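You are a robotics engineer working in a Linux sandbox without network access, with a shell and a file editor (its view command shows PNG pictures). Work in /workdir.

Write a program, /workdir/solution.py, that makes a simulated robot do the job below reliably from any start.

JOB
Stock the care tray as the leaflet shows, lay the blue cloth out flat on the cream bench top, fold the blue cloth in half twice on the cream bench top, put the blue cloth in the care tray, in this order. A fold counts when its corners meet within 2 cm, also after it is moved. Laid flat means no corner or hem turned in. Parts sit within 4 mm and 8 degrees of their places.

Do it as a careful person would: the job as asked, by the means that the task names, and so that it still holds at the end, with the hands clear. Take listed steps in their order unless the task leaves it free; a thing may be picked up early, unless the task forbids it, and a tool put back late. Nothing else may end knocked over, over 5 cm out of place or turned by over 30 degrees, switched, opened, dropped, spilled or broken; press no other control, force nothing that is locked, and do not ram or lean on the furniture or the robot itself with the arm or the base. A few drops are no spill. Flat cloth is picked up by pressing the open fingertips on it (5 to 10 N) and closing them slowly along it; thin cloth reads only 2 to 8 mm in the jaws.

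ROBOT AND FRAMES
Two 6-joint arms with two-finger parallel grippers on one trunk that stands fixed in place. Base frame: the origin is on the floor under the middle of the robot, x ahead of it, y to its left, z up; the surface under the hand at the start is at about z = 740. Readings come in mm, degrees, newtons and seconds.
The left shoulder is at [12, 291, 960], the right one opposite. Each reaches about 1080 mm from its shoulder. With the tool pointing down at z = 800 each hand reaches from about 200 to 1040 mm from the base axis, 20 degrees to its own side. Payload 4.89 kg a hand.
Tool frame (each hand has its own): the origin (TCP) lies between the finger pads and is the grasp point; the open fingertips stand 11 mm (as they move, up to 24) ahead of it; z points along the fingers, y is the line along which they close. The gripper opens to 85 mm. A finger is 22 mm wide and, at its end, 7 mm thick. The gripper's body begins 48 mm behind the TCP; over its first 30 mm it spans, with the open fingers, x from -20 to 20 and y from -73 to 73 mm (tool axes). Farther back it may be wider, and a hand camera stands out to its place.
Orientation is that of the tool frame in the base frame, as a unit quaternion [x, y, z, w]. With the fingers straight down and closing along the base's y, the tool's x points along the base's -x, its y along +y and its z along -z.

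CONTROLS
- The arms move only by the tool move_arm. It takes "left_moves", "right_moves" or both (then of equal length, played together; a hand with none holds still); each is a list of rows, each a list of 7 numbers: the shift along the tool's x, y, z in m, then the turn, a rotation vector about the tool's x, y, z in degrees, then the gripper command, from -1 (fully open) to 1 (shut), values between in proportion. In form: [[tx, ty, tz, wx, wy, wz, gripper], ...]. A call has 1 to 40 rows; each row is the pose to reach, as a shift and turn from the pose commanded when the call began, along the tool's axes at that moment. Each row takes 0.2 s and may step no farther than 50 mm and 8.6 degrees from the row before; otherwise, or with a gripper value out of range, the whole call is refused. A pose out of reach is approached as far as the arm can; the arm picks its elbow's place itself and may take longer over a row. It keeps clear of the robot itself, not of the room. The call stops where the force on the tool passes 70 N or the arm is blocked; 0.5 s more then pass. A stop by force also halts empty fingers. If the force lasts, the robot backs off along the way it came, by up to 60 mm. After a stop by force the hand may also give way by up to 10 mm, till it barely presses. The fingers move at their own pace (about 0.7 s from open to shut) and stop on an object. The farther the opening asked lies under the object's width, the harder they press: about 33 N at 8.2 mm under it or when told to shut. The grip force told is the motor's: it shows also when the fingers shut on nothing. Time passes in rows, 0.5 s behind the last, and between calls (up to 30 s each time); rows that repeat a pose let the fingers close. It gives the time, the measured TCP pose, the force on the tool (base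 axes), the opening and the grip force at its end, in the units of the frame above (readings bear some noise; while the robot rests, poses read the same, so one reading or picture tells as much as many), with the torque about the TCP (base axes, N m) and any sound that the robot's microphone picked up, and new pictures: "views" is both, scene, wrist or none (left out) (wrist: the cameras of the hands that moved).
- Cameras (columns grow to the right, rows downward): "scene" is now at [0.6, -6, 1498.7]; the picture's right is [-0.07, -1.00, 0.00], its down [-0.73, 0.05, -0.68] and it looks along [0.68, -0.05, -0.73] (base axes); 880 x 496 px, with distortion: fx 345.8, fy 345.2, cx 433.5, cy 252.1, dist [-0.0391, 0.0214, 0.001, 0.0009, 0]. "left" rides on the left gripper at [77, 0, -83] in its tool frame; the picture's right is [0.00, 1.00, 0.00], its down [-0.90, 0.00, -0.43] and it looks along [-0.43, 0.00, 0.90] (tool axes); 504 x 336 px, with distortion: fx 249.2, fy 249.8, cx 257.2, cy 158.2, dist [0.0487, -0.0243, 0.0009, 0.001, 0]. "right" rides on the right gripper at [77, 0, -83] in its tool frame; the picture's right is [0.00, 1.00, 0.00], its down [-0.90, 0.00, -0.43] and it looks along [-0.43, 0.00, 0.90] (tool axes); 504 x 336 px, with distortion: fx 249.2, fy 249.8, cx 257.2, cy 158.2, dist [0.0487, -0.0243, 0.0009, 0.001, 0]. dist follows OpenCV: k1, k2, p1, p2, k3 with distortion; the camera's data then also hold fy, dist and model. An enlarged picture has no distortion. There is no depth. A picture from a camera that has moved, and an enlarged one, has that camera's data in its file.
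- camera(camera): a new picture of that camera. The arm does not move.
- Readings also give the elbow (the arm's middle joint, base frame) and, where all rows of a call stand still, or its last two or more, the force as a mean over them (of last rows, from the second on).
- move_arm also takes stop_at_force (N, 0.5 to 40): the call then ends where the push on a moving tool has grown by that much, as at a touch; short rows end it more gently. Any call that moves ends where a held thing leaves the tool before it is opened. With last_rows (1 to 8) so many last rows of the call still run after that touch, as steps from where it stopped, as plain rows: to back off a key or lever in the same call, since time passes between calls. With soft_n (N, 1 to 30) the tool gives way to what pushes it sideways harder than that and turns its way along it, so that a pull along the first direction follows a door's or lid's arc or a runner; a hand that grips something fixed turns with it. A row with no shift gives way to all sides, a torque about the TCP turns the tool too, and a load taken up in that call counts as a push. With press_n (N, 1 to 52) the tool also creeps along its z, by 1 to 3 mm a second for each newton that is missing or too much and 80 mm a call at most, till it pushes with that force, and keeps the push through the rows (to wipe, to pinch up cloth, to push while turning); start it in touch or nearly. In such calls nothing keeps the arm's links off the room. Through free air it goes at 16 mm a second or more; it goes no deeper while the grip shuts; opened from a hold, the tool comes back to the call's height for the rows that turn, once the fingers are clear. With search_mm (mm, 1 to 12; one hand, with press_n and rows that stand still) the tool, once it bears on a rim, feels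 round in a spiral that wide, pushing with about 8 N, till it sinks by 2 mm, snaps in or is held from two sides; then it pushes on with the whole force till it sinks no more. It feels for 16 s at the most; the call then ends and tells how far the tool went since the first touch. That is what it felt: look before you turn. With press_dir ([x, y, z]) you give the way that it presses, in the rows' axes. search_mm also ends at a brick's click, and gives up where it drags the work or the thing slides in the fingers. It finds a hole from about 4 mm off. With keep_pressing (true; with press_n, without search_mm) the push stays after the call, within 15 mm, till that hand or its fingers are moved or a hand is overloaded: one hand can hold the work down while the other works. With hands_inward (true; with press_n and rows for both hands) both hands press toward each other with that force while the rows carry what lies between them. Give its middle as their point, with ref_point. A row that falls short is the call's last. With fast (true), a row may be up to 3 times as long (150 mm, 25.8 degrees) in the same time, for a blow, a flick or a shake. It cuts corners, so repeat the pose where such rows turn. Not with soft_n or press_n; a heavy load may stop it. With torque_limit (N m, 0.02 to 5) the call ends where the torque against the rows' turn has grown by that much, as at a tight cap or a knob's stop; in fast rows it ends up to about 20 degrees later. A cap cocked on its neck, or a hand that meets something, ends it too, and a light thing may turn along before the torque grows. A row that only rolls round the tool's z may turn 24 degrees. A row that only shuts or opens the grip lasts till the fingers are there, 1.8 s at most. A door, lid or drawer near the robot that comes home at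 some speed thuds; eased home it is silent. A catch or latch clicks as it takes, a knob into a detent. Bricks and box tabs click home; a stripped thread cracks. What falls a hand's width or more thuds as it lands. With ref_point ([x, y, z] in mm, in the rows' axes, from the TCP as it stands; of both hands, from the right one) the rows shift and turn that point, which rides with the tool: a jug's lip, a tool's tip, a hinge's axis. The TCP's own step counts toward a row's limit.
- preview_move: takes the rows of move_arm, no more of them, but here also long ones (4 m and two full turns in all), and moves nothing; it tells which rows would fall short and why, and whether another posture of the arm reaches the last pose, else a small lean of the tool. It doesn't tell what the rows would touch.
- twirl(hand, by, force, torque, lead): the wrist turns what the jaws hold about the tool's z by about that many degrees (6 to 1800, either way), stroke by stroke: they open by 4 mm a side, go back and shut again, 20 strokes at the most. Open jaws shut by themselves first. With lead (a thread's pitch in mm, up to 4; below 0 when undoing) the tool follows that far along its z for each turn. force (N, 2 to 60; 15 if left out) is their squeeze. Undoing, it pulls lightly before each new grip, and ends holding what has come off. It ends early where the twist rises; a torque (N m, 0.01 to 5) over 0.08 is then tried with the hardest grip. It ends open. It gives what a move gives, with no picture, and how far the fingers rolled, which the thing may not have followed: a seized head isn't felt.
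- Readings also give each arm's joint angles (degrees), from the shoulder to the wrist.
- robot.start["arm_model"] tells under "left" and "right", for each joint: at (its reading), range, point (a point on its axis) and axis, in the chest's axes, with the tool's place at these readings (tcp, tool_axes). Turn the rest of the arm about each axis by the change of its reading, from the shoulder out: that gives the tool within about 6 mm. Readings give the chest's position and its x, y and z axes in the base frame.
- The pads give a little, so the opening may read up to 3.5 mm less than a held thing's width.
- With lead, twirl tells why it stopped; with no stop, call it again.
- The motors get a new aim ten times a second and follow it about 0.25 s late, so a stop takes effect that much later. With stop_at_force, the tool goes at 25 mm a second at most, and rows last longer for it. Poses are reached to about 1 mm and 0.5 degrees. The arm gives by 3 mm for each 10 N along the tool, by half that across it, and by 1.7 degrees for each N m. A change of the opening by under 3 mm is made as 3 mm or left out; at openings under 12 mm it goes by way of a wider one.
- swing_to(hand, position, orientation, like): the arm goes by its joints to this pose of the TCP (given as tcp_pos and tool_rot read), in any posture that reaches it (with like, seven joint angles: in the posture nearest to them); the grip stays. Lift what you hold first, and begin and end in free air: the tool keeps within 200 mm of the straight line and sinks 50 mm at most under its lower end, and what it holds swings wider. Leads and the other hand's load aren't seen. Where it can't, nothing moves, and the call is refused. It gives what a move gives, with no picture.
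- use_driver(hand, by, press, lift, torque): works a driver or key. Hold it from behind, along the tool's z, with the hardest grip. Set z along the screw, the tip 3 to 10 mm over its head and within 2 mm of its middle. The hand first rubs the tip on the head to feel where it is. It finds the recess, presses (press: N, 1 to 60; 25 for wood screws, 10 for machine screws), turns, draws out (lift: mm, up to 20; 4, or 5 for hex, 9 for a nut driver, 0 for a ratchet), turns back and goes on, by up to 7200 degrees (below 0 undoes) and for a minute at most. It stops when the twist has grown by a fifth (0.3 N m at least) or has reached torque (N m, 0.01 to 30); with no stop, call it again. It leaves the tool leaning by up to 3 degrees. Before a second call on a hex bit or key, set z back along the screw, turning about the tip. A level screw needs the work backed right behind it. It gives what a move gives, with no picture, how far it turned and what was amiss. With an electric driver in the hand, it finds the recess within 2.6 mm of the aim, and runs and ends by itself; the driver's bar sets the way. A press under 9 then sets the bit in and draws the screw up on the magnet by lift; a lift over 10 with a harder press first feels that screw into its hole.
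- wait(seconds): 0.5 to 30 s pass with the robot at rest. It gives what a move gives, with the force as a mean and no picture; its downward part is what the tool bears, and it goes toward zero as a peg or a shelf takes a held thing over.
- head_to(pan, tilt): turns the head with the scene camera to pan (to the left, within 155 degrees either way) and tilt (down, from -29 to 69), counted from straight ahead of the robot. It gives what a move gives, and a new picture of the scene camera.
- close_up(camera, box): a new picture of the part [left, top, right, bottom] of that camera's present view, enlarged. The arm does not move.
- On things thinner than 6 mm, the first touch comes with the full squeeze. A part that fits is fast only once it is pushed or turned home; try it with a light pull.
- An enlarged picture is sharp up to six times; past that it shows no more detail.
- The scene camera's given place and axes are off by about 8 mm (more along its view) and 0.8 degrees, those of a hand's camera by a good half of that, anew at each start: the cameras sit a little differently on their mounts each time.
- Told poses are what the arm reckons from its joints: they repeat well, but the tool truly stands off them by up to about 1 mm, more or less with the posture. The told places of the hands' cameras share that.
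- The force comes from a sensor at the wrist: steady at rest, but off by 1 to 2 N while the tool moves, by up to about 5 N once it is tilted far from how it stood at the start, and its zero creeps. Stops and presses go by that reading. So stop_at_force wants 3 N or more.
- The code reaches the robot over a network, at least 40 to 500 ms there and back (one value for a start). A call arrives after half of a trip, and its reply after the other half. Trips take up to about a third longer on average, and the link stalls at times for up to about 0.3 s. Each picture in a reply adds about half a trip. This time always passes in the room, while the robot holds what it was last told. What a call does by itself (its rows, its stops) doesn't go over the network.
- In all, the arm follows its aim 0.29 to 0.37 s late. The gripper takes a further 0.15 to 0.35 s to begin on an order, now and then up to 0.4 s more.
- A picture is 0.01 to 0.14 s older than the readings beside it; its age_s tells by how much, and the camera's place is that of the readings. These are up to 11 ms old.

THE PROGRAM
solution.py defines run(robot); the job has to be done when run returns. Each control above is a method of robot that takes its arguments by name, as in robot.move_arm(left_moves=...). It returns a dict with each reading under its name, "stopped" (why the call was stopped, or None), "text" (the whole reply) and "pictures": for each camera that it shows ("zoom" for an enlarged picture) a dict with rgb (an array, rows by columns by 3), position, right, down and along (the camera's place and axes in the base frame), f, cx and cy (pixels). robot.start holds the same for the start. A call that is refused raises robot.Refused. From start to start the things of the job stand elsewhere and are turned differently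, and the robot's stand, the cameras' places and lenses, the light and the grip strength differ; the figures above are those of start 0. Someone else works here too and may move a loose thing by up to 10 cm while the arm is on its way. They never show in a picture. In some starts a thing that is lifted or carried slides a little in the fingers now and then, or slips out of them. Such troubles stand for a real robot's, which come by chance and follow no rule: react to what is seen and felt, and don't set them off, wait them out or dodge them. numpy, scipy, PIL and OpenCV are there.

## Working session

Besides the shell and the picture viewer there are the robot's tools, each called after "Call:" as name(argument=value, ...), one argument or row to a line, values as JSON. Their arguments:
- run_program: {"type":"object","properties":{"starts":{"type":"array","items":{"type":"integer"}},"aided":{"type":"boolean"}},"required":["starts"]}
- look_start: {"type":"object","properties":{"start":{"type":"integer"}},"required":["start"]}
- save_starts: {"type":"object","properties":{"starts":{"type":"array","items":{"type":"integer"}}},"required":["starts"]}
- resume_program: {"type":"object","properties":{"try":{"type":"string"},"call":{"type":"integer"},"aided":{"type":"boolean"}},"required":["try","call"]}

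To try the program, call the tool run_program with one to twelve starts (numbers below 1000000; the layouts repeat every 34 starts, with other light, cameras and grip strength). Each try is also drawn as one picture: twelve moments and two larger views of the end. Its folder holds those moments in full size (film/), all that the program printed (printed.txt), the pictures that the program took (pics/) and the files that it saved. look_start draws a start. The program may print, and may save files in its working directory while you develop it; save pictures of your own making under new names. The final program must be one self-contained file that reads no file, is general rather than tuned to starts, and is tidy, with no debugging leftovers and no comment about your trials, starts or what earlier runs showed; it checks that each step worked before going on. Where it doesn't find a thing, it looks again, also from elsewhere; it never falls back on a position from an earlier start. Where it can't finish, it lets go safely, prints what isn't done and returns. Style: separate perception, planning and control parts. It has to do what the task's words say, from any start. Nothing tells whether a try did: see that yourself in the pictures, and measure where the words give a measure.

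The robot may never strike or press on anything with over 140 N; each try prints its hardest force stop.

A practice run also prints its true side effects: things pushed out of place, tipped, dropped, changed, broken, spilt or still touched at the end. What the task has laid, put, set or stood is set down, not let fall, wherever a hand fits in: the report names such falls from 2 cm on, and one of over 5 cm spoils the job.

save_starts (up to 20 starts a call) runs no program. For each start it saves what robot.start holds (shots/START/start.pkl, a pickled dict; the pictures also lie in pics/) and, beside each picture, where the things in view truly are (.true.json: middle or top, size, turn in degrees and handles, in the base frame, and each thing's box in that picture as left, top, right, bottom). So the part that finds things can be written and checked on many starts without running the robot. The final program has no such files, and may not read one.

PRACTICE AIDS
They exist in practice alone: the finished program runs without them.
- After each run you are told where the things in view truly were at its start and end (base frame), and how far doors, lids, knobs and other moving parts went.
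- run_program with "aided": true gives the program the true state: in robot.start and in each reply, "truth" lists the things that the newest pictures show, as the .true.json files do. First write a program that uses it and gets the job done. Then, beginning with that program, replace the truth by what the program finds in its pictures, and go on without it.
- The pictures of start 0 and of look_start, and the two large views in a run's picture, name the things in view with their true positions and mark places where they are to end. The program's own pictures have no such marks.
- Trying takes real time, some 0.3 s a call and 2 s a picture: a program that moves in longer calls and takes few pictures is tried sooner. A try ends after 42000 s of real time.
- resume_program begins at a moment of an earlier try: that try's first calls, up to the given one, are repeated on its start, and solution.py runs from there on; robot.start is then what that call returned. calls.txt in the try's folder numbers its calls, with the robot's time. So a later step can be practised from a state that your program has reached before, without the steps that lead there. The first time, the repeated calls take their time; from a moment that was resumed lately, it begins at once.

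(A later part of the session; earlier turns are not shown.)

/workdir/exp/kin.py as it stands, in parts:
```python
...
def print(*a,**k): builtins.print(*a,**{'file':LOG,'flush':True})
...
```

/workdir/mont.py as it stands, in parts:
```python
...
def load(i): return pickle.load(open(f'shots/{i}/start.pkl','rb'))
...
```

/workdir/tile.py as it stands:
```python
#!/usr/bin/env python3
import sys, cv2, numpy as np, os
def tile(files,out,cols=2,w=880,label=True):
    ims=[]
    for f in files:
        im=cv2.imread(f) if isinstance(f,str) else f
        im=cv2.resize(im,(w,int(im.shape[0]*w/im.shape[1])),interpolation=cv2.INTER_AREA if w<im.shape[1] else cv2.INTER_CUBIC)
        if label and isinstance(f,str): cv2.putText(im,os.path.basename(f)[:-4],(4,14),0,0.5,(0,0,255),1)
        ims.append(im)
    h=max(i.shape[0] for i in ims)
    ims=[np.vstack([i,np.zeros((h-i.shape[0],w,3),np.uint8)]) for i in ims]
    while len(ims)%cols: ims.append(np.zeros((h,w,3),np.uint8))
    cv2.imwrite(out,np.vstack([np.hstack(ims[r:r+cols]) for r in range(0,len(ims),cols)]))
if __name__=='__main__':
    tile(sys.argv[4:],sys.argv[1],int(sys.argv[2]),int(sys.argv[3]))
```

```bash
cd /workdir && cat src/m_control.py src/q_cloth.py
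```

```text
# ======================================================================================
# Control
# ======================================================================================

class Control:
    """The robot's arms, grippers and cameras."""

    def __init__(self, robot, world):
        self.robot, self.world, self.state = robot, world, dict(robot.start)
        self.arms = {hand: Arm(hand, robot.start) for hand in HANDS}
        self.asked = {hand: min(self.opening(hand), FULL_OPENING) for hand in HANDS}
        self.loads = dict.fromkeys(HANDS)
        self.mounts = {camera: np.zeros(6) for camera in ("scene", *HANDS)}

    def call(self, control, **arguments):
        reply = getattr(self.robot, control)(**arguments)
        self.state.update(reply)
        return reply

    def pose(self, hand):
        return Pose(np.array(self.state[hand + "_tcp_pos"], float),
                    Rotation.from_quat(self.state[hand + "_tool_rot"]).as_matrix())

    def opening(self, hand):
        return float(self.state[hand + "_opening"])

    def force(self, hand):
        return np.array(self.state[hand + "_ft_force"], float)

    def carried(self, hand):
        load, pose = self.loads[hand], self.pose(hand)
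        return Item(load.kind, pose.p + pose.R @ load.foot, pose.R @ load.axis)

    def spheres(self, hand):
        return self.arms[hand].spheres(self.pose(hand), self.opening(hand))

    def _rows(self, hand, poses, openings):
        """Rows count from the commanded pose, which lies off the measured one by what the arm gives."""
        now, force = self.pose(hand), self.force(hand)
        give = (now.R.T @ force) * (0.15, 0.15, 0.3) if norm(force) > 3 else np.zeros(3)
        return [[*((now.R.T @ (pose.p - now.p) + give) / 1000).tolist(), *rotation_vector(now.R.T @ pose.R).tolist(),
                 1 - 2 * min(max(float(opening), 0.0), FULL_OPENING) / FULL_OPENING]
                for pose, opening in zip(poses, openings)]

    def play(self, paths, openings=None, **options):
        """Plays equally long lists of poses, by hand. Returns why the move stopped early, or None."""
        count = len(next(iter(paths.values())))
        openings = {hand: np.broadcast_to((openings or self.asked).get(hand, self.asked[hand]), count)
                    for hand in paths}
        for first in range(0, count, 40):
            part = slice(first, first + 40)
            reply = self.call("move_arm", **options, **{hand + "_moves": self._rows(hand, path[part], openings[hand][part])
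                                                        for hand, path in paths.items()})
            self.asked.update({hand: float(openings[hand][part][-1]) for hand in paths})
            if reply["stopped"]:
                return reply["stopped"]
            if not options and any(norm(self.pose(hand).p - path[part][-1].p) > 12 for hand, path in paths.items()):
                return "fell short"
        return None

    def move(self, stations, pace=45.0, openings=None, **options):
        """Moves the hands in step along straight lines through their stations."""
        paths = {hand: [self.pose(hand)] for hand in stations}
        for goals in zip(*stations.values()):
            count = max(self.arms[hand].steps_between(paths[hand][-1], goal, pace) for hand, goal in zip(stations, goals))
            for hand, goal in zip(stations, goals):
                paths[hand] += self.arms[hand].between(paths[hand][-1], goal, count)
        return self.play({hand: path[1:] for hand, path in paths.items()}, openings, **options)

    def lift(self, hands, height, pace=30.0):
        """Straight up, or as far as the arms reach."""
        goals = {}
        for hand in hands:
            now = self.pose(hand)
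            poses = [Pose(now.p + UP * height * share, now.R) for share in (1.0, 0.75, 0.5, 0.25)]
            goals[hand] = [next((pose for pose in poses if self.arms[hand].slack(pose) > 2), now)]
        return self.move(goals, pace)

    def grip(self, hands, opening, **options):
        return self.play({hand: [self.pose(hand)] for hand in hands}, dict.fromkeys(hands, opening), **options)

    def route(self, hand, goal, opening=None, pace=45.0):
        width = max(self.opening(hand), opening or 0.0)
        return plan_route(self.arms[hand], self.world, self.pose(hand), goal, width, self.spheres(OTHER[hand]),
                          self.loads[hand], pace)

    def travel(self, hand, goal, opening=None, pace=45.0):
        """Takes a hand to a pose in free air by a clear way. Returns why it did not get there, or None."""
        poses = self.route(hand, goal, opening, pace)
        if poses is None:
            return "no clear way"
        return self.play({hand: poses}, None if opening is None else {hand: opening})

    def rest(self, hands=HANDS):
        for hand in sorted(hands, key=lambda hand: -self.pose(hand).p[2]):
            goal, now = self.arms[hand].rest(), self.pose(hand)
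            if norm(now.p - goal.p) > 10:
                self.travel(hand, goal)

    def _view(self, picture, camera):
        return View(picture, camera, self.mounts[camera]).hide(np.vstack([self.spheres(hand) for hand in HANDS]))

    def turn_head(self, target):
        sight = np.asarray(target, float) - self.robot.start["pictures"]["scene"]["position"]
        reply = self.call("head_to", pan=bearing(sight), tilt=math.degrees(math.atan2(-sight[2], apart(sight, (0, 0)))))
        return self._view(reply["pictures"]["scene"], "scene")

    def look(self, camera):
        return self._view(self.call("camera", camera=camera)["pictures"][camera], camera)

    def enlarge(self, view, points, margin=0.0):
        """An enlarged picture of the part of the camera's present view that holds the points."""
        points = np.atleast_2d(points)
        pixels = view.project(points)
        pad = margin * view.focal[0] / max(((points - view.eye) @ view.axes[:, 2]).min(), 30.0)
        low = np.clip(pixels.min(0) - pad, 0, view.size - 24)
        high = np.clip(pixels.max(0) + pad, low + 24, view.size)
        reply = self.call("close_up", camera=view.camera, box=[int(value) for value in (*low, *high)])
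        return self._view(reply["pictures"]["zoom"], view.camera)

    def look_closely(self, camera, points, margin):
        return self.enlarge(self.look(camera), points, margin)


class ClothHandling:
    """Looks at the cloth, pinches it and lays it down."""

    def __init__(self, control, survey):
        self.control, self.survey, self.world, self.arms = control, survey, control.world, control.arms
        self.near = None

    def find(self):
        """Finds the cloth anywhere on the bench, from the head."""
        control, world = self.control, self.world
        control.rest()
        for aside in (0, 350, -350):
            view = control.turn_head(world.bench.point(250, aside))
            points = spot_cloth(view, self.survey.reference(view), world.bench)
            if points is not None:
                return at(points.mean(0), BENCH_Z)
        raise Trouble("the blue cloth was not found")

    def look(self, distance=480, height=2.0):
        """The cloth's whole outline, from a hand's camera."""
        control, views = self.control, []
        for attempt in range(5):
            if self.near is None:
                self.near, views = self.find(), []
            hand = self.survey.overlook(self.near, distance + 20 * attempt, sights=(-18, -28, -5))
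            if hand:
                box = [self.near + (x, y, 0) for x in (-0.45 * distance, 0.45 * distance) for y in (-0.45 * distance, 0.45 * distance)]
                whole = control.look(hand)
                views = [control.enlarge(whole, box), whole] + views
                outline = see_cloth(views, [self.survey.reference(view) for view in views], self.near, self.world.bench,
                                    BENCH_Z + height)
                if outline.whole:
                    self.near = at(outline.centre, BENCH_Z)
                    show(outline, views)
                    self.survey.watch_tray(whole)
                    return outline
            self.near = at(outline.centre, BENCH_Z) if hand and outline.area > 4000 else None
        raise Trouble("the blue cloth could not be seen whole")

    def hover(self, poses, opening, height=50):
        """Brings the hands over their poses; a hand without one goes to rest."""
        control = self.control
        control.rest([hand for hand in HANDS if hand not in poses])
        goals = {hand: Pose(pose.p + UP * height, pose.R) for hand, pose in poses.items()}
        for aside in (0, 90, 180):
            for hand in sorted(goals, key=lambda hand: norm(control.pose(hand).p - goals[hand].p)):
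                back = unit(at(self.arms[hand].base - goals[hand].p)) + UP * 0.3
                control.travel(hand, Pose(goals[hand].p + aside * back, goals[hand].R), opening)
            stations = {hand: [control.pose(hand), goals[hand]] for hand in goals}
            if (max(norm(first.p - last.p) for first, last in stations.values()) < 1.1 * aside + 5
                    and clear_way(self.arms, self.world, stations)):
                return not (aside and control.move({hand: [goal] for hand, goal in goals.items()}))
        return False

    def unmoved(self, outline):
        """Whether the hands' cameras see the flat cloth where it was."""
        views = [self.control.look(hand) for hand in HANDS]
        return outline.agrees(views, [self.survey.reference(view) for view in views])

    def pinch(self, poses, opening, force=6, thickness=2.0):
        """Presses the open fingertips on the cloth and closes them. True if all hands have some of it."""
        control = self.control
        control.move({hand: [Pose(pose.p + UP * thickness, pose.R)] for hand, pose in poses.items()}, 18)
        control.play({hand: [control.pose(hand)] * 4 for hand in poses}, dict.fromkeys(poses, [opening] * 3 + [0.0]),
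                     press_n=force)
        first = [(control.opening(hand), control.state[hand + "_grip_force"]) for hand in poses]
        control.play({hand: [Pose(control.pose(hand).p + UP * 4, control.pose(hand).R)] * 3 for hand in poses})
        note("pinched", first, [(hand, control.opening(hand), control.state[hand + "_grip_force"], lean_of(poses[hand])) for hand in poses])
        return self.holding(poses)

    def holding(self, hands):
        return all(self.control.asked[hand] < 1 < self.control.opening(hand) + 0.1 for hand in hands)

    def release(self, hands, opening=36.0, force=None):
        """Opens the fingers and lifts them; pressing while they open smooths out what they have gathered."""
        control = self.control
        if force:
            control.play({hand: [control.pose(hand)] * 3 for hand in hands}, dict.fromkeys(hands, (0.0, 0.0, opening)),
                         press_n=force)
        else:
            control.grip(hands, opening)
        control.lift(hands, 60, 20)

    def follow(self, stations, pace=30.0):
        """Carries the cloth through the stations. False if a hand has lost it or was stopped."""
        stopped = self.control.move(stations, pace)
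        if stopped or not self.holding(stations): note("LOST", [self.control.opening(hand) for hand in stations])
        return not stopped and self.holding(stations)


class Spreading(ClothHandling):
    """Lays the cloth out flat."""

    def __init__(self, control, survey):
        super().__init__(control, survey)
        self.site = self.lines = self.planned_for = None
        self.marks, self.missed, self.random = [], [], np.random.default_rng(0)

    def choose_site(self):
        if self.planned_for is not self.world.tray:
            self.site, self.planned_for = plan_site(self.arms, self.world), self.world.tray
            if self.site is None:
                raise Trouble("there is no room to spread the cloth")
            self.lines = trail_lines(self.arms, self.world, self.site)
            note("site", self.site.centre, self.site.yaw)

    def lay_flat(self):
        """Returns the outline of the flat cloth."""
        self.world.heap, areas = None, []
        for _ in range(ROUNDS):
            outline = self.smooth(self.look())
            if outline.is_open() and outline.is_flat(2.5):
                note("FLAT")
                return outline
            self.choose_site()
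            areas = areas + [outline.area] if len(self.marks) == 2 else []
            stuck = len(areas) >= 3 and areas[-1] < min(1.05 * max(areas[:-2]), 0.75 * CLOTH_SIDE ** 2)
            choices = choose_tips(outline, self.marks, self.missed, stuck, self.random)
            if not any(self.spread(outline, choice) if len(choice) == 2 else self.trail(*choice[0]) for choice in choices):
                raise Trouble("the cloth is out of reach")
        raise Trouble("the cloth is not laid out flat")

    def smooth(self, outline):
        """Draws the corners of an open cloth outward till it is flat. Returns its outline."""
        done = []
        while len(done) < 4 and outline.is_open() and not outline.is_flat():
            corners = outline.corners()
            held = np.mean([mark.point for mark in self.marks], 0) if self.marks and not done else None
            plans = ((side, plan_smoothing(self.arms, self.world, corners, side, pull))
                     for side in smoothing_order(corners, held, done) for pull in (14, 7, 2))
            side, stations = next((plan for plan in plans if plan[1]), (0, None))
            if not stations:
                break
            done.append(bearing(corners[(side + 1) % 4] - corners[side]))
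            note("SMOOTH", done[-1] - 90)
            if self.hover({hand: poses[0] for hand, poses in stations.items()}, 0.0) and self.unmoved(outline):
                self.slide(stations)
            outline = self.look()
        return outline

    def slide(self, stations):
        """Presses the fingertips lightly on the cloth and slides them from their first station to their second."""
        control = self.control
        control.move({hand: [Pose(poses[0].p + UP * 3, poses[0].R)] for hand, poses in stations.items()}, 18)
        shifts = {hand: last.p - first.p for hand, (first, last) in stations.items()}
        shares = np.r_[0, 0, np.linspace(0, 1, 2 + int(max(map(norm, shifts.values())) / 5)), 1]
        control.play({hand: [Pose(control.pose(hand).p + share * shift, control.pose(hand).R) for share in shares]
                      for hand, shift in shifts.items()}, press_n=3)
        control.lift(stations, 50, 25)

    def take(self, stations, opening):
        """Pinches the cloth at the first stations. If that fails, notes where, and lets go."""
        control = self.control
        firsts = {hand: poses[0] for hand, poses in stations.items()}
        if self.hover(firsts, opening) and self.pinch(firsts, opening):
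            self.missed, self.marks = [], []
            return True
        self.missed += [poses[0].p for hand, poses in stations.items() if not self.holding([hand])]
        shut = [hand for hand in stations if control.asked[hand] < 1]
        if shut:
            self.release(shut, opening)
        return False

    def trail(self, tip, belief):
        """Takes the cloth by a tip and trails it out on the bench. False if there is no way to."""
        stations = plan_trail(self.arms, self.world, self.lines, bite(tip, 20))
        note("TRAIL", tip.point, tip.angle, belief, stations and list(stations))
        if stations and self.take(stations, TRAIL.opening):
            self.trail_along(stations, belief)
        return bool(stations)

    def trail_along(self, stations, belief):
        (hand, poses), = stations.items()
        laid = self.follow({hand: poses[1:-3]}) and self.follow({hand: poses[-3:]}, 25)
        if not laid and self.holding([hand]):
            self.lower(hand)
        self.release([hand])
        self.marks = [Mark(at(poses[-1].p, BENCH_Z), belief)] if laid else []
        self.near = at(poses[-1].p + poses[-3].p, 2 * BENCH_Z) / 2 if laid else None

    def lower(self, hand):
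        now = self.control.pose(hand)
        self.control.move({hand: [Pose(at(now.p, min(now.p[2], BENCH_Z + 50)), now.R)]}, 25, stop_at_force=15)

    def recover(self):
        """After a carry has gone wrong: one hand lets go, and the other trails out what it still holds."""
        control = self.control
        keeper = max(HANDS, key=lambda hand: self.holding([hand]))
        control.grip([OTHER[keeper]], PINCH_OPENING)
        control.lift([OTHER[keeper]], 60)
        control.rest([OTHER[keeper]])
        stations = self.holding([keeper]) and plan_trail_on(self.arms, self.world, self.lines, keeper, control.pose(keeper))
        note("RECOVER", keeper, bool(stations))
        if stations:
            self.trail_along(stations, 0.5)
        else:
            if self.holding([keeper]):
                self.lower(keeper)
            self.release([keeper])
            self.near, self.marks = None, []

    def spread(self, outline, choice):
        """Takes the cloth by two tips, draws it taut and lays it on the site. False if there is no way to."""
        tips, beliefs = zip(*choice)
        stations = plan_spread(self.arms, self.world, self.site, outline, tips)
        note("SPREAD", [(tip.point[:2], tip.angle, belief) for tip, belief in choice], apart(tips[0].point, tips[1].point), bool(stations))
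        if stations and self.take(stations, SPREAD.opening):
            down = (self.follow({hand: poses[1:-3] for hand, poses in stations.items()})
                    and self.stretch({hand: poses[-4:] for hand, poses in stations.items()}))
            if down and self.follow({hand: poses[1:] for hand, poses in down.items()}, 25):
                self.release(HANDS, 48.0, 5)
                self.near = self.site.centre
                for hand, poses in stations.items():
                    belief = min(choice, key=lambda each: apart(each[0].point, poses[0].p))[1]
                    self.marks.append(Mark(at(down[hand][-1].p, BENCH_Z), belief))
            else:
                self.recover()
        return bool(stations)

    def stretch(self, stations):
        """Parts the hands till the cloth pulls on them. Returns the stations for that span, or None if it is lost."""
        control = self.control
        slack = control.force("right") - control.force("left")
        for _ in range(15):
            wider = self.widened(stations, 6)
            if not wider:
                break
            control.move({hand: poses[:1] * 2 for hand, poses in wider.items()})
            tension = (control.force("right") - control.force("left") - slack) @ self.site.axes[1] / 2
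            if not self.holding(HANDS):
                return None
            if tension < 1.5:
                stations = wider
            if tension > 0.6:
                break
        note("   tension", _, apart(stations["left"][-1].p, stations["right"][-1].p), tension if wider else None, control.opening("left"), control.opening("right"))
        hang()
        return stations

    def widened(self, stations, extra):
        """The stations with the hands farther apart, by moving the hand that has more room. None if neither has."""
        options = []
        for hand, side in (("left", 1), ("right", -1)):
            poses = [Pose(pose.p + side * extra * self.site.axes[1], pose.R) for pose in stations[hand]]
            room = min(min(self.arms[hand].slack(pose) for pose in poses), free_margin(self.world, at(poses[-1].p, BENCH_Z)) - 20)
            options.append((room, dict(stations, **{hand: poses})))
        room, wider = max(options, key=lambda option: option[0])
        return wider if room > 2 else None


class Folding(Spreading):
    """Folds the flat cloth twice and lays it in the tray."""

    def drape(self, outline, plan, style, opening=36.0):
        """Pinches the cloth with both hands, lifts it, lays it down and lets go.

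        True if that went well, False if not, and None if the cloth was left as it lay."""
        control, firsts = self.control, {hand: poses[0] for hand, poses in plan.stations.items()}
        note("DRAPE", plan.cost, plan.place.centre, plan.place.yaw, [(lean_of(p[0]), lean_of(p[-1])) for p in plan.stations.values()])
        if not (self.hover(firsts, style.opening) and self.unmoved(outline)):
            return None
        before = own()
        if not self.pinch(firsts, style.opening, style.force):
            self.release(HANDS, style.opening, 5)
            return False
        drawn(before, firsts)
        laid = self.follow({hand: poses[1:-3] for hand, poses in plan.stations.items()}, 25)
        hung()
        if not (laid and self.follow({hand: poses[-3:] for hand, poses in plan.stations.items()}, 20)):
            self.recover()
            return False
        onward = plan.place.axes[0] * opening / 2
        control.play({hand: [Pose(poses[-1].p + onward + UP * opening / 2 * abs(poses[-1].R[2, 1]), poses[-1].R)] * 2
                      for hand, poses in plan.stations.items()}, dict.fromkeys(HANDS, opening))
        control.lift(HANDS, 60, 20)
        self.near, self.marks = at(plan.place.point(-50, 0), BENCH_Z), []
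        return True

    def fold_once(self, outline):
        plan = plan_first_fold(self.arms, self.world, outline.quadrangle()[0] * (1, 1, 0) + UP * BENCH_Z)
        if not plan or not self.drape(outline, plan, FIRST_FOLD):
            return None
        outline = self.look(400, 4)
        report("fold1", plan.place, outline)
        return outline, plan.place

    def fold_again(self, outline, spine):
        line, length = min(midlines(outline.quadrangle()[0] * (1, 1, 0) + UP * BENCH_Z), key=lambda midline: midline[1])
        line = Placed(line.centre, line.yaw + 180 * (line.axes[1] @ spine.axes[0] < 0))
        plan = plan_second_fold(self.arms, self.world, line, length)
        if not plan or not self.drape(outline, plan, SECOND_FOLD):
            return None
        outline = self.look(300, 6)
        report("fold2", plan.place, outline)
        return outline, plan.place

    def stow(self, outline, spine):
        corners = outline.quadrangle()[0] * (1, 1, 0) + UP * BENCH_Z
        first, last = max(zip(corners, np.roll(corners, -1, 0)), key=lambda side: (side[0] + side[1]) @ spine.axes[0])
        plan = plan_stowing(self.arms, self.world, Placed((first + last) / 2, bearing(last - first) - 90), apart(first, last))
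        if not plan or not self.drape(outline, plan, STOW, 24.0):
            return None
        outline = self.look(330, 12)
        report("stow", plan.place, outline)
        return outline, plan.place
```

```bash
cd /workdir && cat src/z_debug.py exp/w1.py exp/g1.py lg.sh; sed -n 1,140p src/p_stock.py
```

```text
import traceback, pickle, time
_LOG = open("log.txt", "w")
_C = []
def _fmt(a):
    if isinstance(a, (float, np.floating)): return "%.2f" % a if abs(a) < 10 else "%.1f" % a
    if isinstance(a, np.ndarray): return np.array2string(a, precision=1, suppress_small=True, separator=",", max_line_width=300).replace(" ", "").replace("\n", "")
    if isinstance(a, (tuple, list)): return "(" + " ".join(_fmt(x) for x in a) + ")"
    return str(a)
def note(*a):
    print("%5.0f" % (_C[0].state["clock"] if _C else 0), "#%d" % _N[0], *map(_fmt, a), file=_LOG, flush=True)
_N = [0]
_call = Control.call
def _logged(self, control, **k):
    if not _C: _C.append(self)
    r = _call(self, control, **k); _N[0] += 1
    if r.get("stopped"): note("   STOP", r["stopped"][:150])
    if "sound" in r.get("text", "") or "thud" in r.get("text", ""): note("   SOUND", [l for l in r["text"].split("\n") if "sound" in l or "thud" in l])
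    return r
Control.call = _logged
_play = Control.play
def _played(self, paths, openings=None, **o):
    r = _play(self, paths, openings, **o)
    if r == "fell short": note("   SHORT", {h: _fmt(self.pose(h).p - p[-1].p) for h, p in paths.items()}, self.state["text"][:400])
    return r
Control.play = _played
_travel = Control.travel
def _travelled(self, hand, goal, *a, **k):
    r = _travel(self, hand, goal, *a, **k)
    if r == "no clear way": note("   NOWAY", hand, self.pose(hand).p, goal.p)
    return r
Control.travel = _travelled
def truth(name):
    for t in _C[0].state.get("truth") or []:
        if t["name"] == name and "centre" in t: return t
ROUNDS = 10
_S = [0]
def cloth_truth():
    t = truth("blue cloth")
    if not t: return None
    return t
def show(outline, views):
    _S[0] += 1
    plan = Plan.around(outline.centre, 240, BENCH_Z + 2, 1.0)
    im = np.full(plan.points.shape, np.nan)
    for v in views: im = np.where(np.isnan(im), v.colours(plan.points), im)
    im = np.ascontiguousarray((np.nan_to_num(im) * 1.3).clip(0, 255)[::-1, ::-1, ::-1].astype(np.uint8))
    px = lambda p: (int(479 - plan.cell(p)[1]), int(479 - plan.cell(p)[0]))
    for t in outline.tips:
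        cv2.line(im, px(t.point), px(t.point + heading(t.inward) * 16), (0, 255, 255), 1)
        cv2.putText(im, "%d/%d" % (t.angle, t.squareness * 10), px(t.point - heading(t.inward) * 12), 0, 0.5, (0, 0, 0), 1)
    t = cloth_truth(); txt = "%d #%d" % (_S[0], _N[0])
    if t:
        for i, c in enumerate(t["own_corners"]): cv2.circle(im, px(c), 4, (0, 0, 255), 2 if c[2] < 747 else 1)
        txt += " " + str(t.get("lies_open", ""))
        note("TRUE", t.get("lies_open"), np.array(t["own_corners"]))
    if outline.area > 0.78 * 290 ** 2:
        C = outline.corners()
        note("FACT", outline.area / 290 ** 2, t and t["lies_open"], "sides", np.array(side_lengths(C)).round(), "skew", apart(*C[::2]) - apart(*C[1::2]), "blunt", np.array([outline.bluntness(c) for c in C]).round())
    cv2.putText(im, txt, (4, 26), 0, 0.9, (0, 0, 200), 2)
    cv2.imwrite("cl_%02d.png" % _S[0], im)
    pickle.dump((outline, t), open("cl_%02d.pkl" % _S[0], "wb")) if False else np.save("cl_%02d.npy" % _S[0], outline.points)
def hang(): pass
def own():
    t = truth("blue cloth"); return np.array(t["own_corners"], float) if t else None
def drawn(before, firsts):
    if before is None: return
    _C[0].look("left"); now = own()
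    if now is None: return
    f = Placed((firsts["left"].p + firsts["right"].p) / 2, bearing(firsts["left"].p - firsts["right"].p) - 90)
    note("drawn", f.local(before)[:, :2].round(), "du", (f.local(now) - f.local(before))[:, 0].round())
def hung():
    c = _C[0]
    if c.state.get("truth") is None: return
    m = (c.pose("left").p + c.pose("right").p) / 2; c.look_closely("scene", m - UP * 70, 170)
    if own() is not None: note("PIC", _N[0], "hang", Placed(m, bearing(c.pose("left").p - m) - 90).local(own()).round())
def report(tag, frame, outline):
    C = own(); Q, miss = outline.quadrangle(); K = outline.corners(); k = int(np.argmax([(Q[i] + Q[(i + 1) % 4]) @ frame.axes[0] for i in range(4)]))
    sil = ("sil", np.roll(side_lengths(Q), -k).round(), np.roll(side_lengths(K), -k).round(), miss.max(), outline.area / 290 ** 2)
    if C is None: return note("GAP", tag, *sil)
    L = frame.local(C); D = np.linalg.norm(C[:, None] - C[None], axis=2)
    pairs = sorted((D[i, j], i, j) for i in range(4) for j in range(i))
    if pairs[2][0] > 100:
        out = []
        for d, i, j in sorted(pairs[:2], key=lambda p: -L[p[1], 1]):
            lo, hi = sorted((i, j), key=lambda k: C[k, 2]); out.append((round(d), (L[hi] - L[lo]).round()))
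        note("GAP", tag, out, *sil)
    else:
        o = np.argsort(C[:, 2], kind="stable"); note("GAP", tag, round(D.max()), o, (L[o] - L[o[0]])[1:].round(), *sil)
    pickle.dump((tag, frame.centre, frame.yaw, outline.points, C), open("gap_%02d.pkl" % _S[0], "wb"))
def save_cal(robot, control, survey):
    w, st = control.world, robot.start
    pickle.dump((control.mounts, survey.references, [(t.centre, t.yaw) for t in (w.bench, w.tray, w.leaflet)],
                 {"arm_model": st["arm_model"], "chest position": st["chest position"], "pictures": {"scene": {"position": st["pictures"]["scene"]["position"]}}}, True), open("cal.pkl", "wb"))
def run(robot):
    world = World(); control = Control(robot, world); survey = Survey(control)
    try:
        survey.first_look(); Stocking(control, survey).run(); save_cal(robot, control, survey); note("STOCKED")
        f = Folding(control, survey)
        o = f.lay_flat(); f.choose_site()
        r = f.fold_once(o); r = r and f.fold_again(*r); r = r and f.stow(*r)
        control.rest()
    except Exception:
        note(traceback.format_exc())
def run(robot):
    try:
        control, survey = resumed(robot); f = Folding(control, survey)
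        o = f.lay_flat(); f.choose_site()
        r = f.fold_once(o); r = r and f.fold_again(*r); r = r and f.stow(*r)
    except Exception:
        note(traceback.format_exc())
#!/bin/bash
# usage: lg.sh RUN PATTERN [NLINES]  : filtered logs
cd /workdir; for d in runs/$1; do echo "== ${d#runs/}"; grep -E "$2" $d/log.txt | grep -v "^ *File\|STOP stopped in row .* the force on the tool ch" | sed -E 's/\.0*([], )])/\1/g; s/(worktop|wood|beeswax|touch-up) //; s/^ +//' | cut -c1-${W:-130} | tail -${3:-100}; done


# ======================================================================================
# The steps of the job
# ======================================================================================

class Survey:
    """Finds the things and keeps the world up to date."""

    def __init__(self, control):
        self.control, self.world, self.references = control, control.world, {}

    def reference(self, view):
        if view.camera not in self.references:
            self.references[view.camera] = bench_colour(view)
        return bench_colour_in(view, self.references[view.camera])

    def first_look(self):
        control, world = self.control, self.world
        control.rest()
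        world.bench = find_bench(control.turn_head((720, 0, BENCH_Z)))
        view = control.turn_head(world.bench.point(250, -100))
        world.leaflet = find_leaflet(view, world.bench, self.reference(view))
        self.find_tray()
        self.calibrate()
        view = control.look("scene")
        world.bench = find_bench(view)
        world.leaflet = find_leaflet(view, world.bench, self.reference(view))

    def find_tray(self):
        """From the head, and from other angles of the head if it is not seen at once."""
        control, world = self.control, self.world
        for aside in (None, -300, 300):
            view = control.look("scene") if aside is None else control.turn_head(world.bench.point(250, aside))
            rough = spot_tray(view, world.bench, self.reference(view))
            if rough is None:
                continue
            close = control.enlarge(view, rough.centre, 200)
            if not world.empty_holes():
                yaw = rough.yaw if abs(wrap(rough.yaw - world.tray.yaw)) < 90 else rough.yaw + 180
                world.tray = Tray(rough.centre, yaw)
                return
            score, tray = max((match_holes(close, Tray(rough.centre, rough.yaw + turn), world.empty_holes(), 25, 7)
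                               for turn in (0, 180)), key=lambda match: match[0])
            if score > 0.3:
                world.tray = fit_tray([close], [tray], world.empty_holes(), control.mounts)[0]
                return
        raise Trouble("the care tray was not found")

    def calibrate(self):
        """Finds how the cameras sit on their mounts from several views of the tray."""
        control, world = self.control, self.world
        tray, views, guesses = world.tray, [], []
        corners = [tray.point(u, v, 35) for u in (-155, 155) for v in (-112, 112)]
        for hand in HANDS:
            arm = control.arms[hand]
            target = tray.point(45, 0, 35)
            facing = bearing(target - arm.base)
            for turn, distance, sight in ((-85, 290, (-18, 0)), (-40, 400, (-15, 20)), (0, 250, (-18, 0)),
                                          (0, 430, (-30, 0)), (40, 400, (-15, -20)), (85, 290, (-18, 0))):
                pose = arm.viewpoint(target, distance, facing + turn, sight)
                if pose is None or pose.p[2] < BENCH_Z + 150 or control.travel(hand, pose, FULL_OPENING):
                    continue
                whole = control.look(hand)
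                view = control.enlarge(whole, corners, 12)
                score, guess = match_holes(view, tray, LEAFLET_ORDER, 40, 4)
                if score > 0.3:
                    views.append(view)
                    guesses.append(guess)
                if distance > 420 or hand not in self.references:
                    self.references[hand] = bench_colour(whole)
            control.rest([hand])
        cameras = [hand for hand in HANDS if sum(view.camera == hand for view in views) >= 2]
        if not cameras:
            raise Trouble("the hand cameras did not see the care tray")
        world.tray, control.mounts, _ = fit_tray(views, guesses, LEAFLET_ORDER, control.mounts, cameras)
        close = control.look_closely("scene", corners, 20)
        guess = match_holes(close, tray, LEAFLET_ORDER, 25, 4)[1]
        control.mounts = fit_tray([close], [guess], LEAFLET_ORDER, control.mounts, ["scene"], world.tray)[1]

    def spot_items(self, view, kinds, plan):
        """Notes those of the kinds that the view shows upright on the bench."""
        for kind in kinds:
            score, item = spot_item(view, self.reference(view), kind, self.world.resting_places(plan, kind))
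            if score > 0.5:
                self.world.items[kind] = item

    def find_items(self):
        """Looks over the bench round the tray from the head."""
        control, world = self.control, self.world
        whole = control.look("scene")
        cloth = spot_cloth(whole, self.reference(whole), world.bench)
        world.heap = None if cloth is None else cloth[::15] + UP * 5
        middle = world.bench.local(world.tray.centre)[1]
        corners = [world.bench.point(u, middle + v, z) for u in (0, 560) for v in (-560, 260) for z in (0, 110)]
        view = control.enlarge(whole, corners)
        self.spot_items(view, world.empty_holes(), Plan(np.min(corners, 0), np.max(corners, 0), BENCH_Z, 3.5))

    def overlook(self, target, distance=380, sights=(-25, -5)):
        """Brings a hand's camera over the target. Returns that hand, or None."""
        control = self.control
        for hand in sorted(HANDS, key=lambda hand: apart(control.arms[hand].base, target)):
            arm = control.arms[hand]
            for sight in sights:
                pose = arm.viewpoint(target, distance, bearing(target - arm.base), (sight, 0))
                if pose:
                    control.rest([OTHER[hand]])
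                    if not control.travel(hand, pose, FULL_OPENING):
                        return hand
        return None

    def search(self, kind, last_seen):
        """Looks for an item, upright or lying: first where it was last, then all over the bench."""
        control, world = self.control, self.world
        across = world.bench.local(world.tray.centre)[1]
        targets = [world.bench.point(u, across + v) for v in (-270, 0, -500, 230) for u in (350, 140)]
        for target in ([] if last_seen is None else [at(last_seen, BENCH_Z)]) + targets:
            hand = world.bench.inset(target) > -100 and self.overlook(target)
            if not hand:
                continue
            whole, found = control.look(hand), []
            places = world.resting_places(Plan.around(target, 210, BENCH_Z, 3.5), kind, True)
            for axes in ((UP,), [heading(yaw) for yaw in range(0, 360, 15)]):
                score, guess = spot_item(whole, self.reference(whole), kind, places, axes)
                note("search", kind.name, score, guess and (guess.foot, guess.axis))
                if score > 0.25:
                    found.append(self.measure(hand, guess, 12, whole)[1:])
            item, share = max(found, key=lambda each: each[1], default=(None, 0))
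            if share > 0.72:
                world.items[kind] = item
                return item
        return None

    def measure(self, hand, known, search, whole=None):
        """Measures an item within search of its known place. Returns the view, the item or None, and the share seen."""
        control, kind = self.control, known.kind
        view = control.enlarge(whole or control.look(hand), [known.foot, known.foot + known.axis * kind.height],
                               search + kind.radius)
        places = self.world.resting_places(Plan.around(middle_of(known), search, BENCH_Z, 1.5), kind, True)
        axes = [UP] if upright(known) else [heading(bearing(known.axis) + turn) for turn in range(-12, 13, 4)]
```

```bash
cd /workdir && cat exp/lib.py exp/s.py exp/t_plan.py | head -90; python3 - <<'P'
import pickle
st=pickle.load(open('shots/0/start.pkl','rb'))
import pprint; print(st['arm_model']['left'])
P
```

```text
import sys,pickle,glob,json,time; sys.path.insert(0,'/workdir')
for f in sorted(glob.glob('/workdir/src/[a-y]_*.py')): exec(open(f).read())
from tile import tile
np.set_printoptions(precision=2,suppress=True,linewidth=170)
Z6=np.zeros(6)
def loadpic(png):
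    d=json.load(open(png[:-4]+'.json')); d={k:(np.array(v) if isinstance(v,list) else v) for k,v in d.items()}; d['rgb']=cv2.imread(png)[:,:,::-1]; return d
def note(*a): print(*[np.round(x,2) if isinstance(x,(float,np.ndarray,np.floating)) else x for x in a],end=' ')
def truth(n): return None
from cp import pics
exec(open('/tmp/lib.py').read())
note=lambda *a: None
def world_of(D):
    st=pickle.load(open(D+'/start.pkl','rb')); d=json.load(open(D+'/pics/000_scene.true.json')); d=d if isinstance(d,list) else d.get('things',d)
    T={t['name']:t for t in d if 'centre' in t}
    v=View(loadpic(D+'/pics/000_scene.png'),'scene',Z6); w=World(); w.bench=find_bench(v); w.leaflet=find_leaflet(v,w.bench,bench_colour(v))
    w.tray=Tray(at(T['care tray']['centre'],740),T['care tray']['yaw']); w.stocked=list(LEAFLET_ORDER)
    return {h:Arm(h,st) for h in HANDS},w
if __name__=='__main__':
  ims=[]
  for s in range(34):
    arms,w=world_of('shots/%d'%s); t=time.time(); site=plan_site(arms,w); t=time.time()-t
    im=np.full((200,300,3),255,np.uint8); P=lambda q:np.array([[150-(p[1]-100)/4.5,200-(p[0]-380)/4.5] for p in q]).astype(np.int32)
    cv2.polylines(im,[P([w.bench.point(u,v) for u,v in((0,-650),(0,650),(800,650),(800,-650))])],True,(0,0,0)); cv2.polylines(im,[P([w.tray.point(u,v) for u,v in((-155,-112),(-155,112),(155,112),(155,-112))])],True,(0,90,160))
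    cv2.polylines(im,[P([w.leaflet.point(0,-210),w.leaflet.point(0,210)])],False,(0,160,0)); txt='%d'%s
    if site:
        C=np.array([site.point(u*145,v*145) for u,v in((-1,-1),(-1,1),(1,1),(1,-1))]); cv2.polylines(im,[P(C)],True,(255,0,0)); cv2.line(im,*map(tuple,P(C[[0,3]])),(0,0,255),2)
        L=trail_lines(arms,w,site); e,tw=L[0]; cv2.arrowedLine(im,*map(tuple,P([e-heading(tw)*400,e])),(200,0,200))
        ls=[lean_of(p) for way in(1,-1) for ps in plan_lay(arms,w,hem_ends(site,way),hem_ends(site,way),site.yaw+90-90*way,SPREAD)[1].values() for p in ps[-1:]]
        txt+=' m%.0f lean%.0f t%.1f'%(free_margin(w,C).min(),max(ls),t)
    cv2.putText(im,txt,(3,14),0,0.5,(0,0,0)); ims.append(im)
  tile(ims,'v/a.png',7,270)
import sys
exec(open('/workdir/exp/s.py').read().replace('/tmp/lib.py','/workdir/exp/lib.py').split("if __name__")[0])
from multiprocessing import Pool
SEED=int(sys.argv[1])
def one(s):
    arms,w=world_of('shots/%d'%s)
    if SEED:
        rng=np.random.default_rng(SEED*100+s)
        while True:
            t=Tray(w.tray.centre+heading(rng.uniform(0,360))*rng.uniform(50,100),w.tray.yaw+rng.uniform(-10,10))
            C=np.array([t.point(u,v,20) for u in(-155,155) for v in(-112,112)])
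            if w.bench.inset(C).min()>5 and w.leaflet.distance(C).min()>5: break
        w.tray=t
    t=time.time(); site=plan_site(arms,w); t0=time.time()-t; t=time.time()
    im=np.full((200,300,3),255,np.uint8); P=lambda q:np.array([[150-(p[1]-100)/4.5,200-(p[0]-380)/4.5] for p in q]).astype(np.int32)
    cv2.polylines(im,[P([w.bench.point(u,v) for u,v in((0,-650),(0,650),(800,650),(800,-650))])],True,(0,0,0)); cv2.polylines(im,[P([w.tray.point(u,v) for u,v in((-155,-112),(-155,112),(155,112),(155,-112))])],True,(0,90,160))
    cv2.polylines(im,[P([w.leaflet.point(0,-210),w.leaflet.point(0,210)])],False,(0,160,0)); txt='%d'%s; t1=0
    def rect(p,L,col):
        f=p.place; C=[f.point(18,-L/2),f.point(18,L/2),f.point(-127,L/2),f.point(-127,-L/2)]; cv2.polylines(im,[P(C)],True,col); cv2.line(im,*map(tuple,P(C[:2])),col,2)
        return ' %.0f(%.0f/%.0f)'%(p.cost,max(lean_of(q[0]) for q in p.stations.values()),max(lean_of(q[-1]) for q in p.stations.values()))
    if site:
        C=np.array([site.point(u*145,v*145) for u,v in((-1,-1),(1,-1),(1,1),(-1,1))]); cv2.polylines(im,[P(C)],True,(190,190,190))
        sm=''.join('s' if plan_smoothing(arms,w,C,i) else '-' for i in (1,3,0,2))
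        p1=plan_first_fold(arms,w,C); t1=time.time()-t; t=time.time()
        if p1:
            txt+=rect(p1,290,(255,0,0))
            p2=plan_second_fold(arms,w,Placed(p1.place.point(18-72,0),p1.place.yaw-90),145)
            if p2:
                txt+=rect(p2,145,(0,0,255)); p3=plan_stowing(arms,w,Placed(p2.place.point(18,0),p2.place.yaw),145)
                if p3: txt+=rect(p3,145,(200,0,200))
    print(txt,site and sm,'t %.0f %.0f %.0f'%(t0,t1,time.time()-t),flush=True)
    cv2.putText(im,txt,(3,14),0,0.42,(0,0,0)); return im
L=[int(a) for a in sys.argv[2:]] or range(34)
tile(Pool(2).map(one,L,1),'v/a.png',7,270)
{'at': [20.53, 12.88, 0.0, 90.65, 103.58, 90.03, 20.5], 'range': [[-170.0, 170.0], [-95.0, 112.0], [0.0, 0.0], [2.0, 164.0], [-66.0, 273.0], [-170.0, 170.0], [-175.0, 175.0]], 'point': [[60.0, 420.0, 0.0], [11.6, 290.8, 0.0], [11.6, 290.8, 0.0], [146.3, 380.2, 414.3], [503.2, 246.5, 322.6], [458.7, 127.6, 322.6], [552.4, 92.6, 222.7]], 'axis': [[0.0, 0.0, -1.0], [0.3507, 0.9365, 0.0], [0.0, 0.0, 0.0], [0.3507, 0.9365, 0.0], [-0.3507, -0.9365, 0.0], [0.9365, -0.3507, 0.0008], [-0.0009, -0.0003, 1.0]], 'slides': [False, False, False, False, False, False, False], 'tcp': [552.5, 92.6, 80.6], 'tool_axes': [[-1.0, 0.0005, -0.0009], [0.0005, 1.0, 0.0003], [0.0009, 0.0003, -1.0]]}
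```

```bash
cd /workdir && sed -n 1,110p src/d_room.py; W=220 ./lg.sh '046_*' 'GAP fold1' | grep -v == | cut -d' ' -f5-
```

```text
# Colours against the bench top: log brightness, log red/green, log blue/green, and their spreads.
COLOURS = {
    "bench": ((0.0, 0.0, 0.0), (0.30, 0.03, 0.04)),
    "wood": ((-0.55, 0.22, -0.29), (0.40, 0.06, 0.09)),
    "brown": ((-1.15, 0.37, -0.32), (0.26, 0.07, 0.11)),
    "black": ((-1.35, 0.01, 0.04), (0.28, 0.06, 0.08)),
    "green": ((-0.90, -0.48, -0.20), (0.30, 0.15, 0.10)),
    "white": ((-0.08, -0.015, 0.05), (0.25, 0.035, 0.035)),
    "gold": ((-0.68, 0.18, -0.62), (0.30, 0.05, 0.12)),
    "red": ((-0.98, 0.65, -0.05), (0.28, 0.11, 0.09)),
}


def bench_colour(view):
    """The colour that most of the brighter things at the bench's height have."""
    seen = view.colours(Plan((600, -400), (950, 600), BENCH_Z, 8).points).reshape(-1, 3)
    seen = seen[~np.isnan(seen[:, 0])]
    return np.median(seen[seen.sum(1) >= np.median(seen.sum(1))], 0)


def bench_colour_in(view, known):
    """The known colour of the bench, at the brightness that it has in this view."""
    shade = shades(view.rgb[::4, ::4], known).reshape(-1, 3)
    bare = shade[(abs(shade[:, 1]) < 0.04) & (abs(shade[:, 2]) < 0.05) & (abs(shade[:, 0]) < 0.5)]
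    if len(bare) < 0.08 * len(shade):
        return known
    return known * math.exp(np.percentile(bare[:, 0], 65))


def shades(rgb, bench):
    """Brightness and two colour ratios, against the bench's colour."""
    t = tones(rgb) - tones(bench)
    return np.stack([t.mean(-1), t[..., 0] - t[..., 1], t[..., 2] - t[..., 1]], -1)


def likeness(shade, colour):
    middle, spread = COLOURS[colour]
    return np.nan_to_num(np.exp(-0.5 * (((shade - middle) / spread) ** 2).sum(-1) / 1.5))


def best_placing(plan, layers, yaws, allowed=None):
    """Slides and turns a pattern over the plan. layers: pairs of a map and the pattern's points on it.

    Returns the best mean of the maps under the points, with its place and yaw."""
    best = (-np.inf, None, None)
    for yaw in yaws:
        axes = np.array([heading(yaw)[:2], heading(yaw + 90)[:2]])
        total = 0
        for layer, pattern in layers:
            cells = np.rint(np.asarray(pattern, float) @ axes / plan.step).astype(int)
            half = np.abs(cells).max()
            kernel = np.zeros((2 * half + 1,) * 2, np.float32)
            np.add.at(kernel, tuple((cells + half).T), 1.0 / len(cells) / len(layers))
            total = total + cv2.filter2D(layer.astype(np.float32), -1, kernel, borderType=cv2.BORDER_CONSTANT)
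        if allowed is not None:
            total = np.where(allowed, total, -np.inf)
        cell = np.unravel_index(np.argmax(total), total.shape)
        if total[cell] > best[0]:
            best = (float(total[cell]), plan.place(cell), yaw)
    return best


def patch(us, vs):
    return np.array(list(itertools.product(us, vs)), float)


def find_bench(view):
    """The bench top, from the steps in brightness at its front edge and at its two ends."""
    plan = Plan((300, -1100), (1100, 1300), BENCH_Z, 2.0)
    light = tones(view.colours(plan.points)).mean(-1)
    rise = np.nan_to_num(ndimage.gaussian_filter(light, (1.2, 3), order=(1, 0))).clip(0, 0.03)
    xs, ys = np.arange(380.0, 720.0), np.arange(-350.0, 550.0, 10)
    slopes = np.radians(np.arange(-6, 6.1, 0.25))
    lines = np.array([plan.read(rise, np.stack(np.broadcast_arrays(xs[:, None] - slope * ys, ys), -1)).mean(1)
                      for slope in slopes])
    row, column = np.unravel_index(np.argmax(lines), lines.shape)
    line = lines[row]
    peaks = [i for i in range(column, min(column + 30, len(xs) - 1))
             if line[i] >= max(line[i - 1], line[i + 1], 0.3 * line[column])]
    front = Placed((xs[max(peaks)], 0, BENCH_Z), math.degrees(slopes[row]))
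    sideways = np.nan_to_num(ndimage.gaussian_filter(light, (3, 2), order=(0, 1))).clip(-0.03, 0.03)
    vs = np.arange(-1000.0, 1250.0, 2)
    strips = front.centre + np.arange(20, 300, 10)[:, None, None] * front.axes[0] + vs[:, None] * front.axes[1]
    steps = plan.read(sideways, strips).mean(0)
    span = int(BENCH_WIDTH / 2)
    right, left = steps[:-span], -steps[span:]
    near = np.argmax(ndimage.maximum_filter1d(right, 21) + ndimage.maximum_filter1d(left, 21) + 0.1 * (right + left))
    window = slice(max(near - 20, 0), near + 21)
    ends = [vs[window][np.argmax(side[window])] for side in (right, left)]
    return Bench(front.point(0, np.mean(ends) + BENCH_WIDTH / 2), front.yaw)


def find_leaflet(view, bench, reference):
    """The leaflet, from the pattern of its brown pictures, or None."""
    shade = shades(view.rgb, reference)
    brown = (shade[..., 1] - shade[..., 2]).clip(0, 0.6)
    local, pattern = Leaflet.pattern()
    middle, yaw = bench.point(500, 0), bench.yaw
    for span, step, turns, blur, every in (((200, 520), 16.0, range(-24, 25, 12), 3.0, 3),
                                           ((24, 24), 4.0, np.arange(-12, 12.1, 1.5), 1.0, 1)):
        smooth = cv2.GaussianBlur(brown.astype(np.float32), (0, 0), blur)
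        feet = Plan(middle[:2] - span, middle[:2] + span, BENCH_Z, step).points.reshape(-1, 3)
        model, best = unit(pattern[::every] - pattern[::every].mean()), []
        for turn in turns:
            pixels = view.project(feet[:, None] + local[::every] @ Placed(middle, yaw + turn).axes)
            seen = cv2.remap(smooth, pixels.astype(np.float32), None, cv2.INTER_LINEAR)
            scores = seen @ model / (np.linalg.norm(seen - seen.mean(1, keepdims=True), axis=1) + 0.3)
            best.append((scores.max(), feet[np.argmax(scores)], yaw + turn))
((20 [-14,13,8]) (15 [7,-14,0])) sil [294,141,292,147] [298,125,296,136] 9.43 0.50
((18 [15,7,7]) (9 [-5,-8,2])) sil [296,142,301,145] [299,113,301,145] 10.2 0.51
((9 [-7,-6,0]) (7 [-6,-4,2])) sil [295,146,295,146] [297,134,293,144] 5.69 0.52
((16 [-1,-10,13]) (11 [8,7,0])) sil [293,143,298,146] [295,132,296,143] 7.94 0.51
((7 [2,7,0]) (5 [-1,-4,3])) sil [292,146,301,145] [294,139,299,143] 4.37 0.52
((20 [-17,-11,0]) (13 [-5,-8,9])) sil [293,144,301,146] [298,111,306,142] 9.59 0.51
((18 [9,-6,14]) (5 [-3,-3,3])) sil [293,143,299,147] [291,140,298,144] 1.84 0.51
((16 [0,12,11]) (12 [4,-11,3])) sil [295,144,300,144] [297,139,305,131] 10.6 0.51
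((9 [-2,8,3]) (11 [5,-10,0])) sil [292,146,300,148] [295,142,299,140] 4.79 0.52
```

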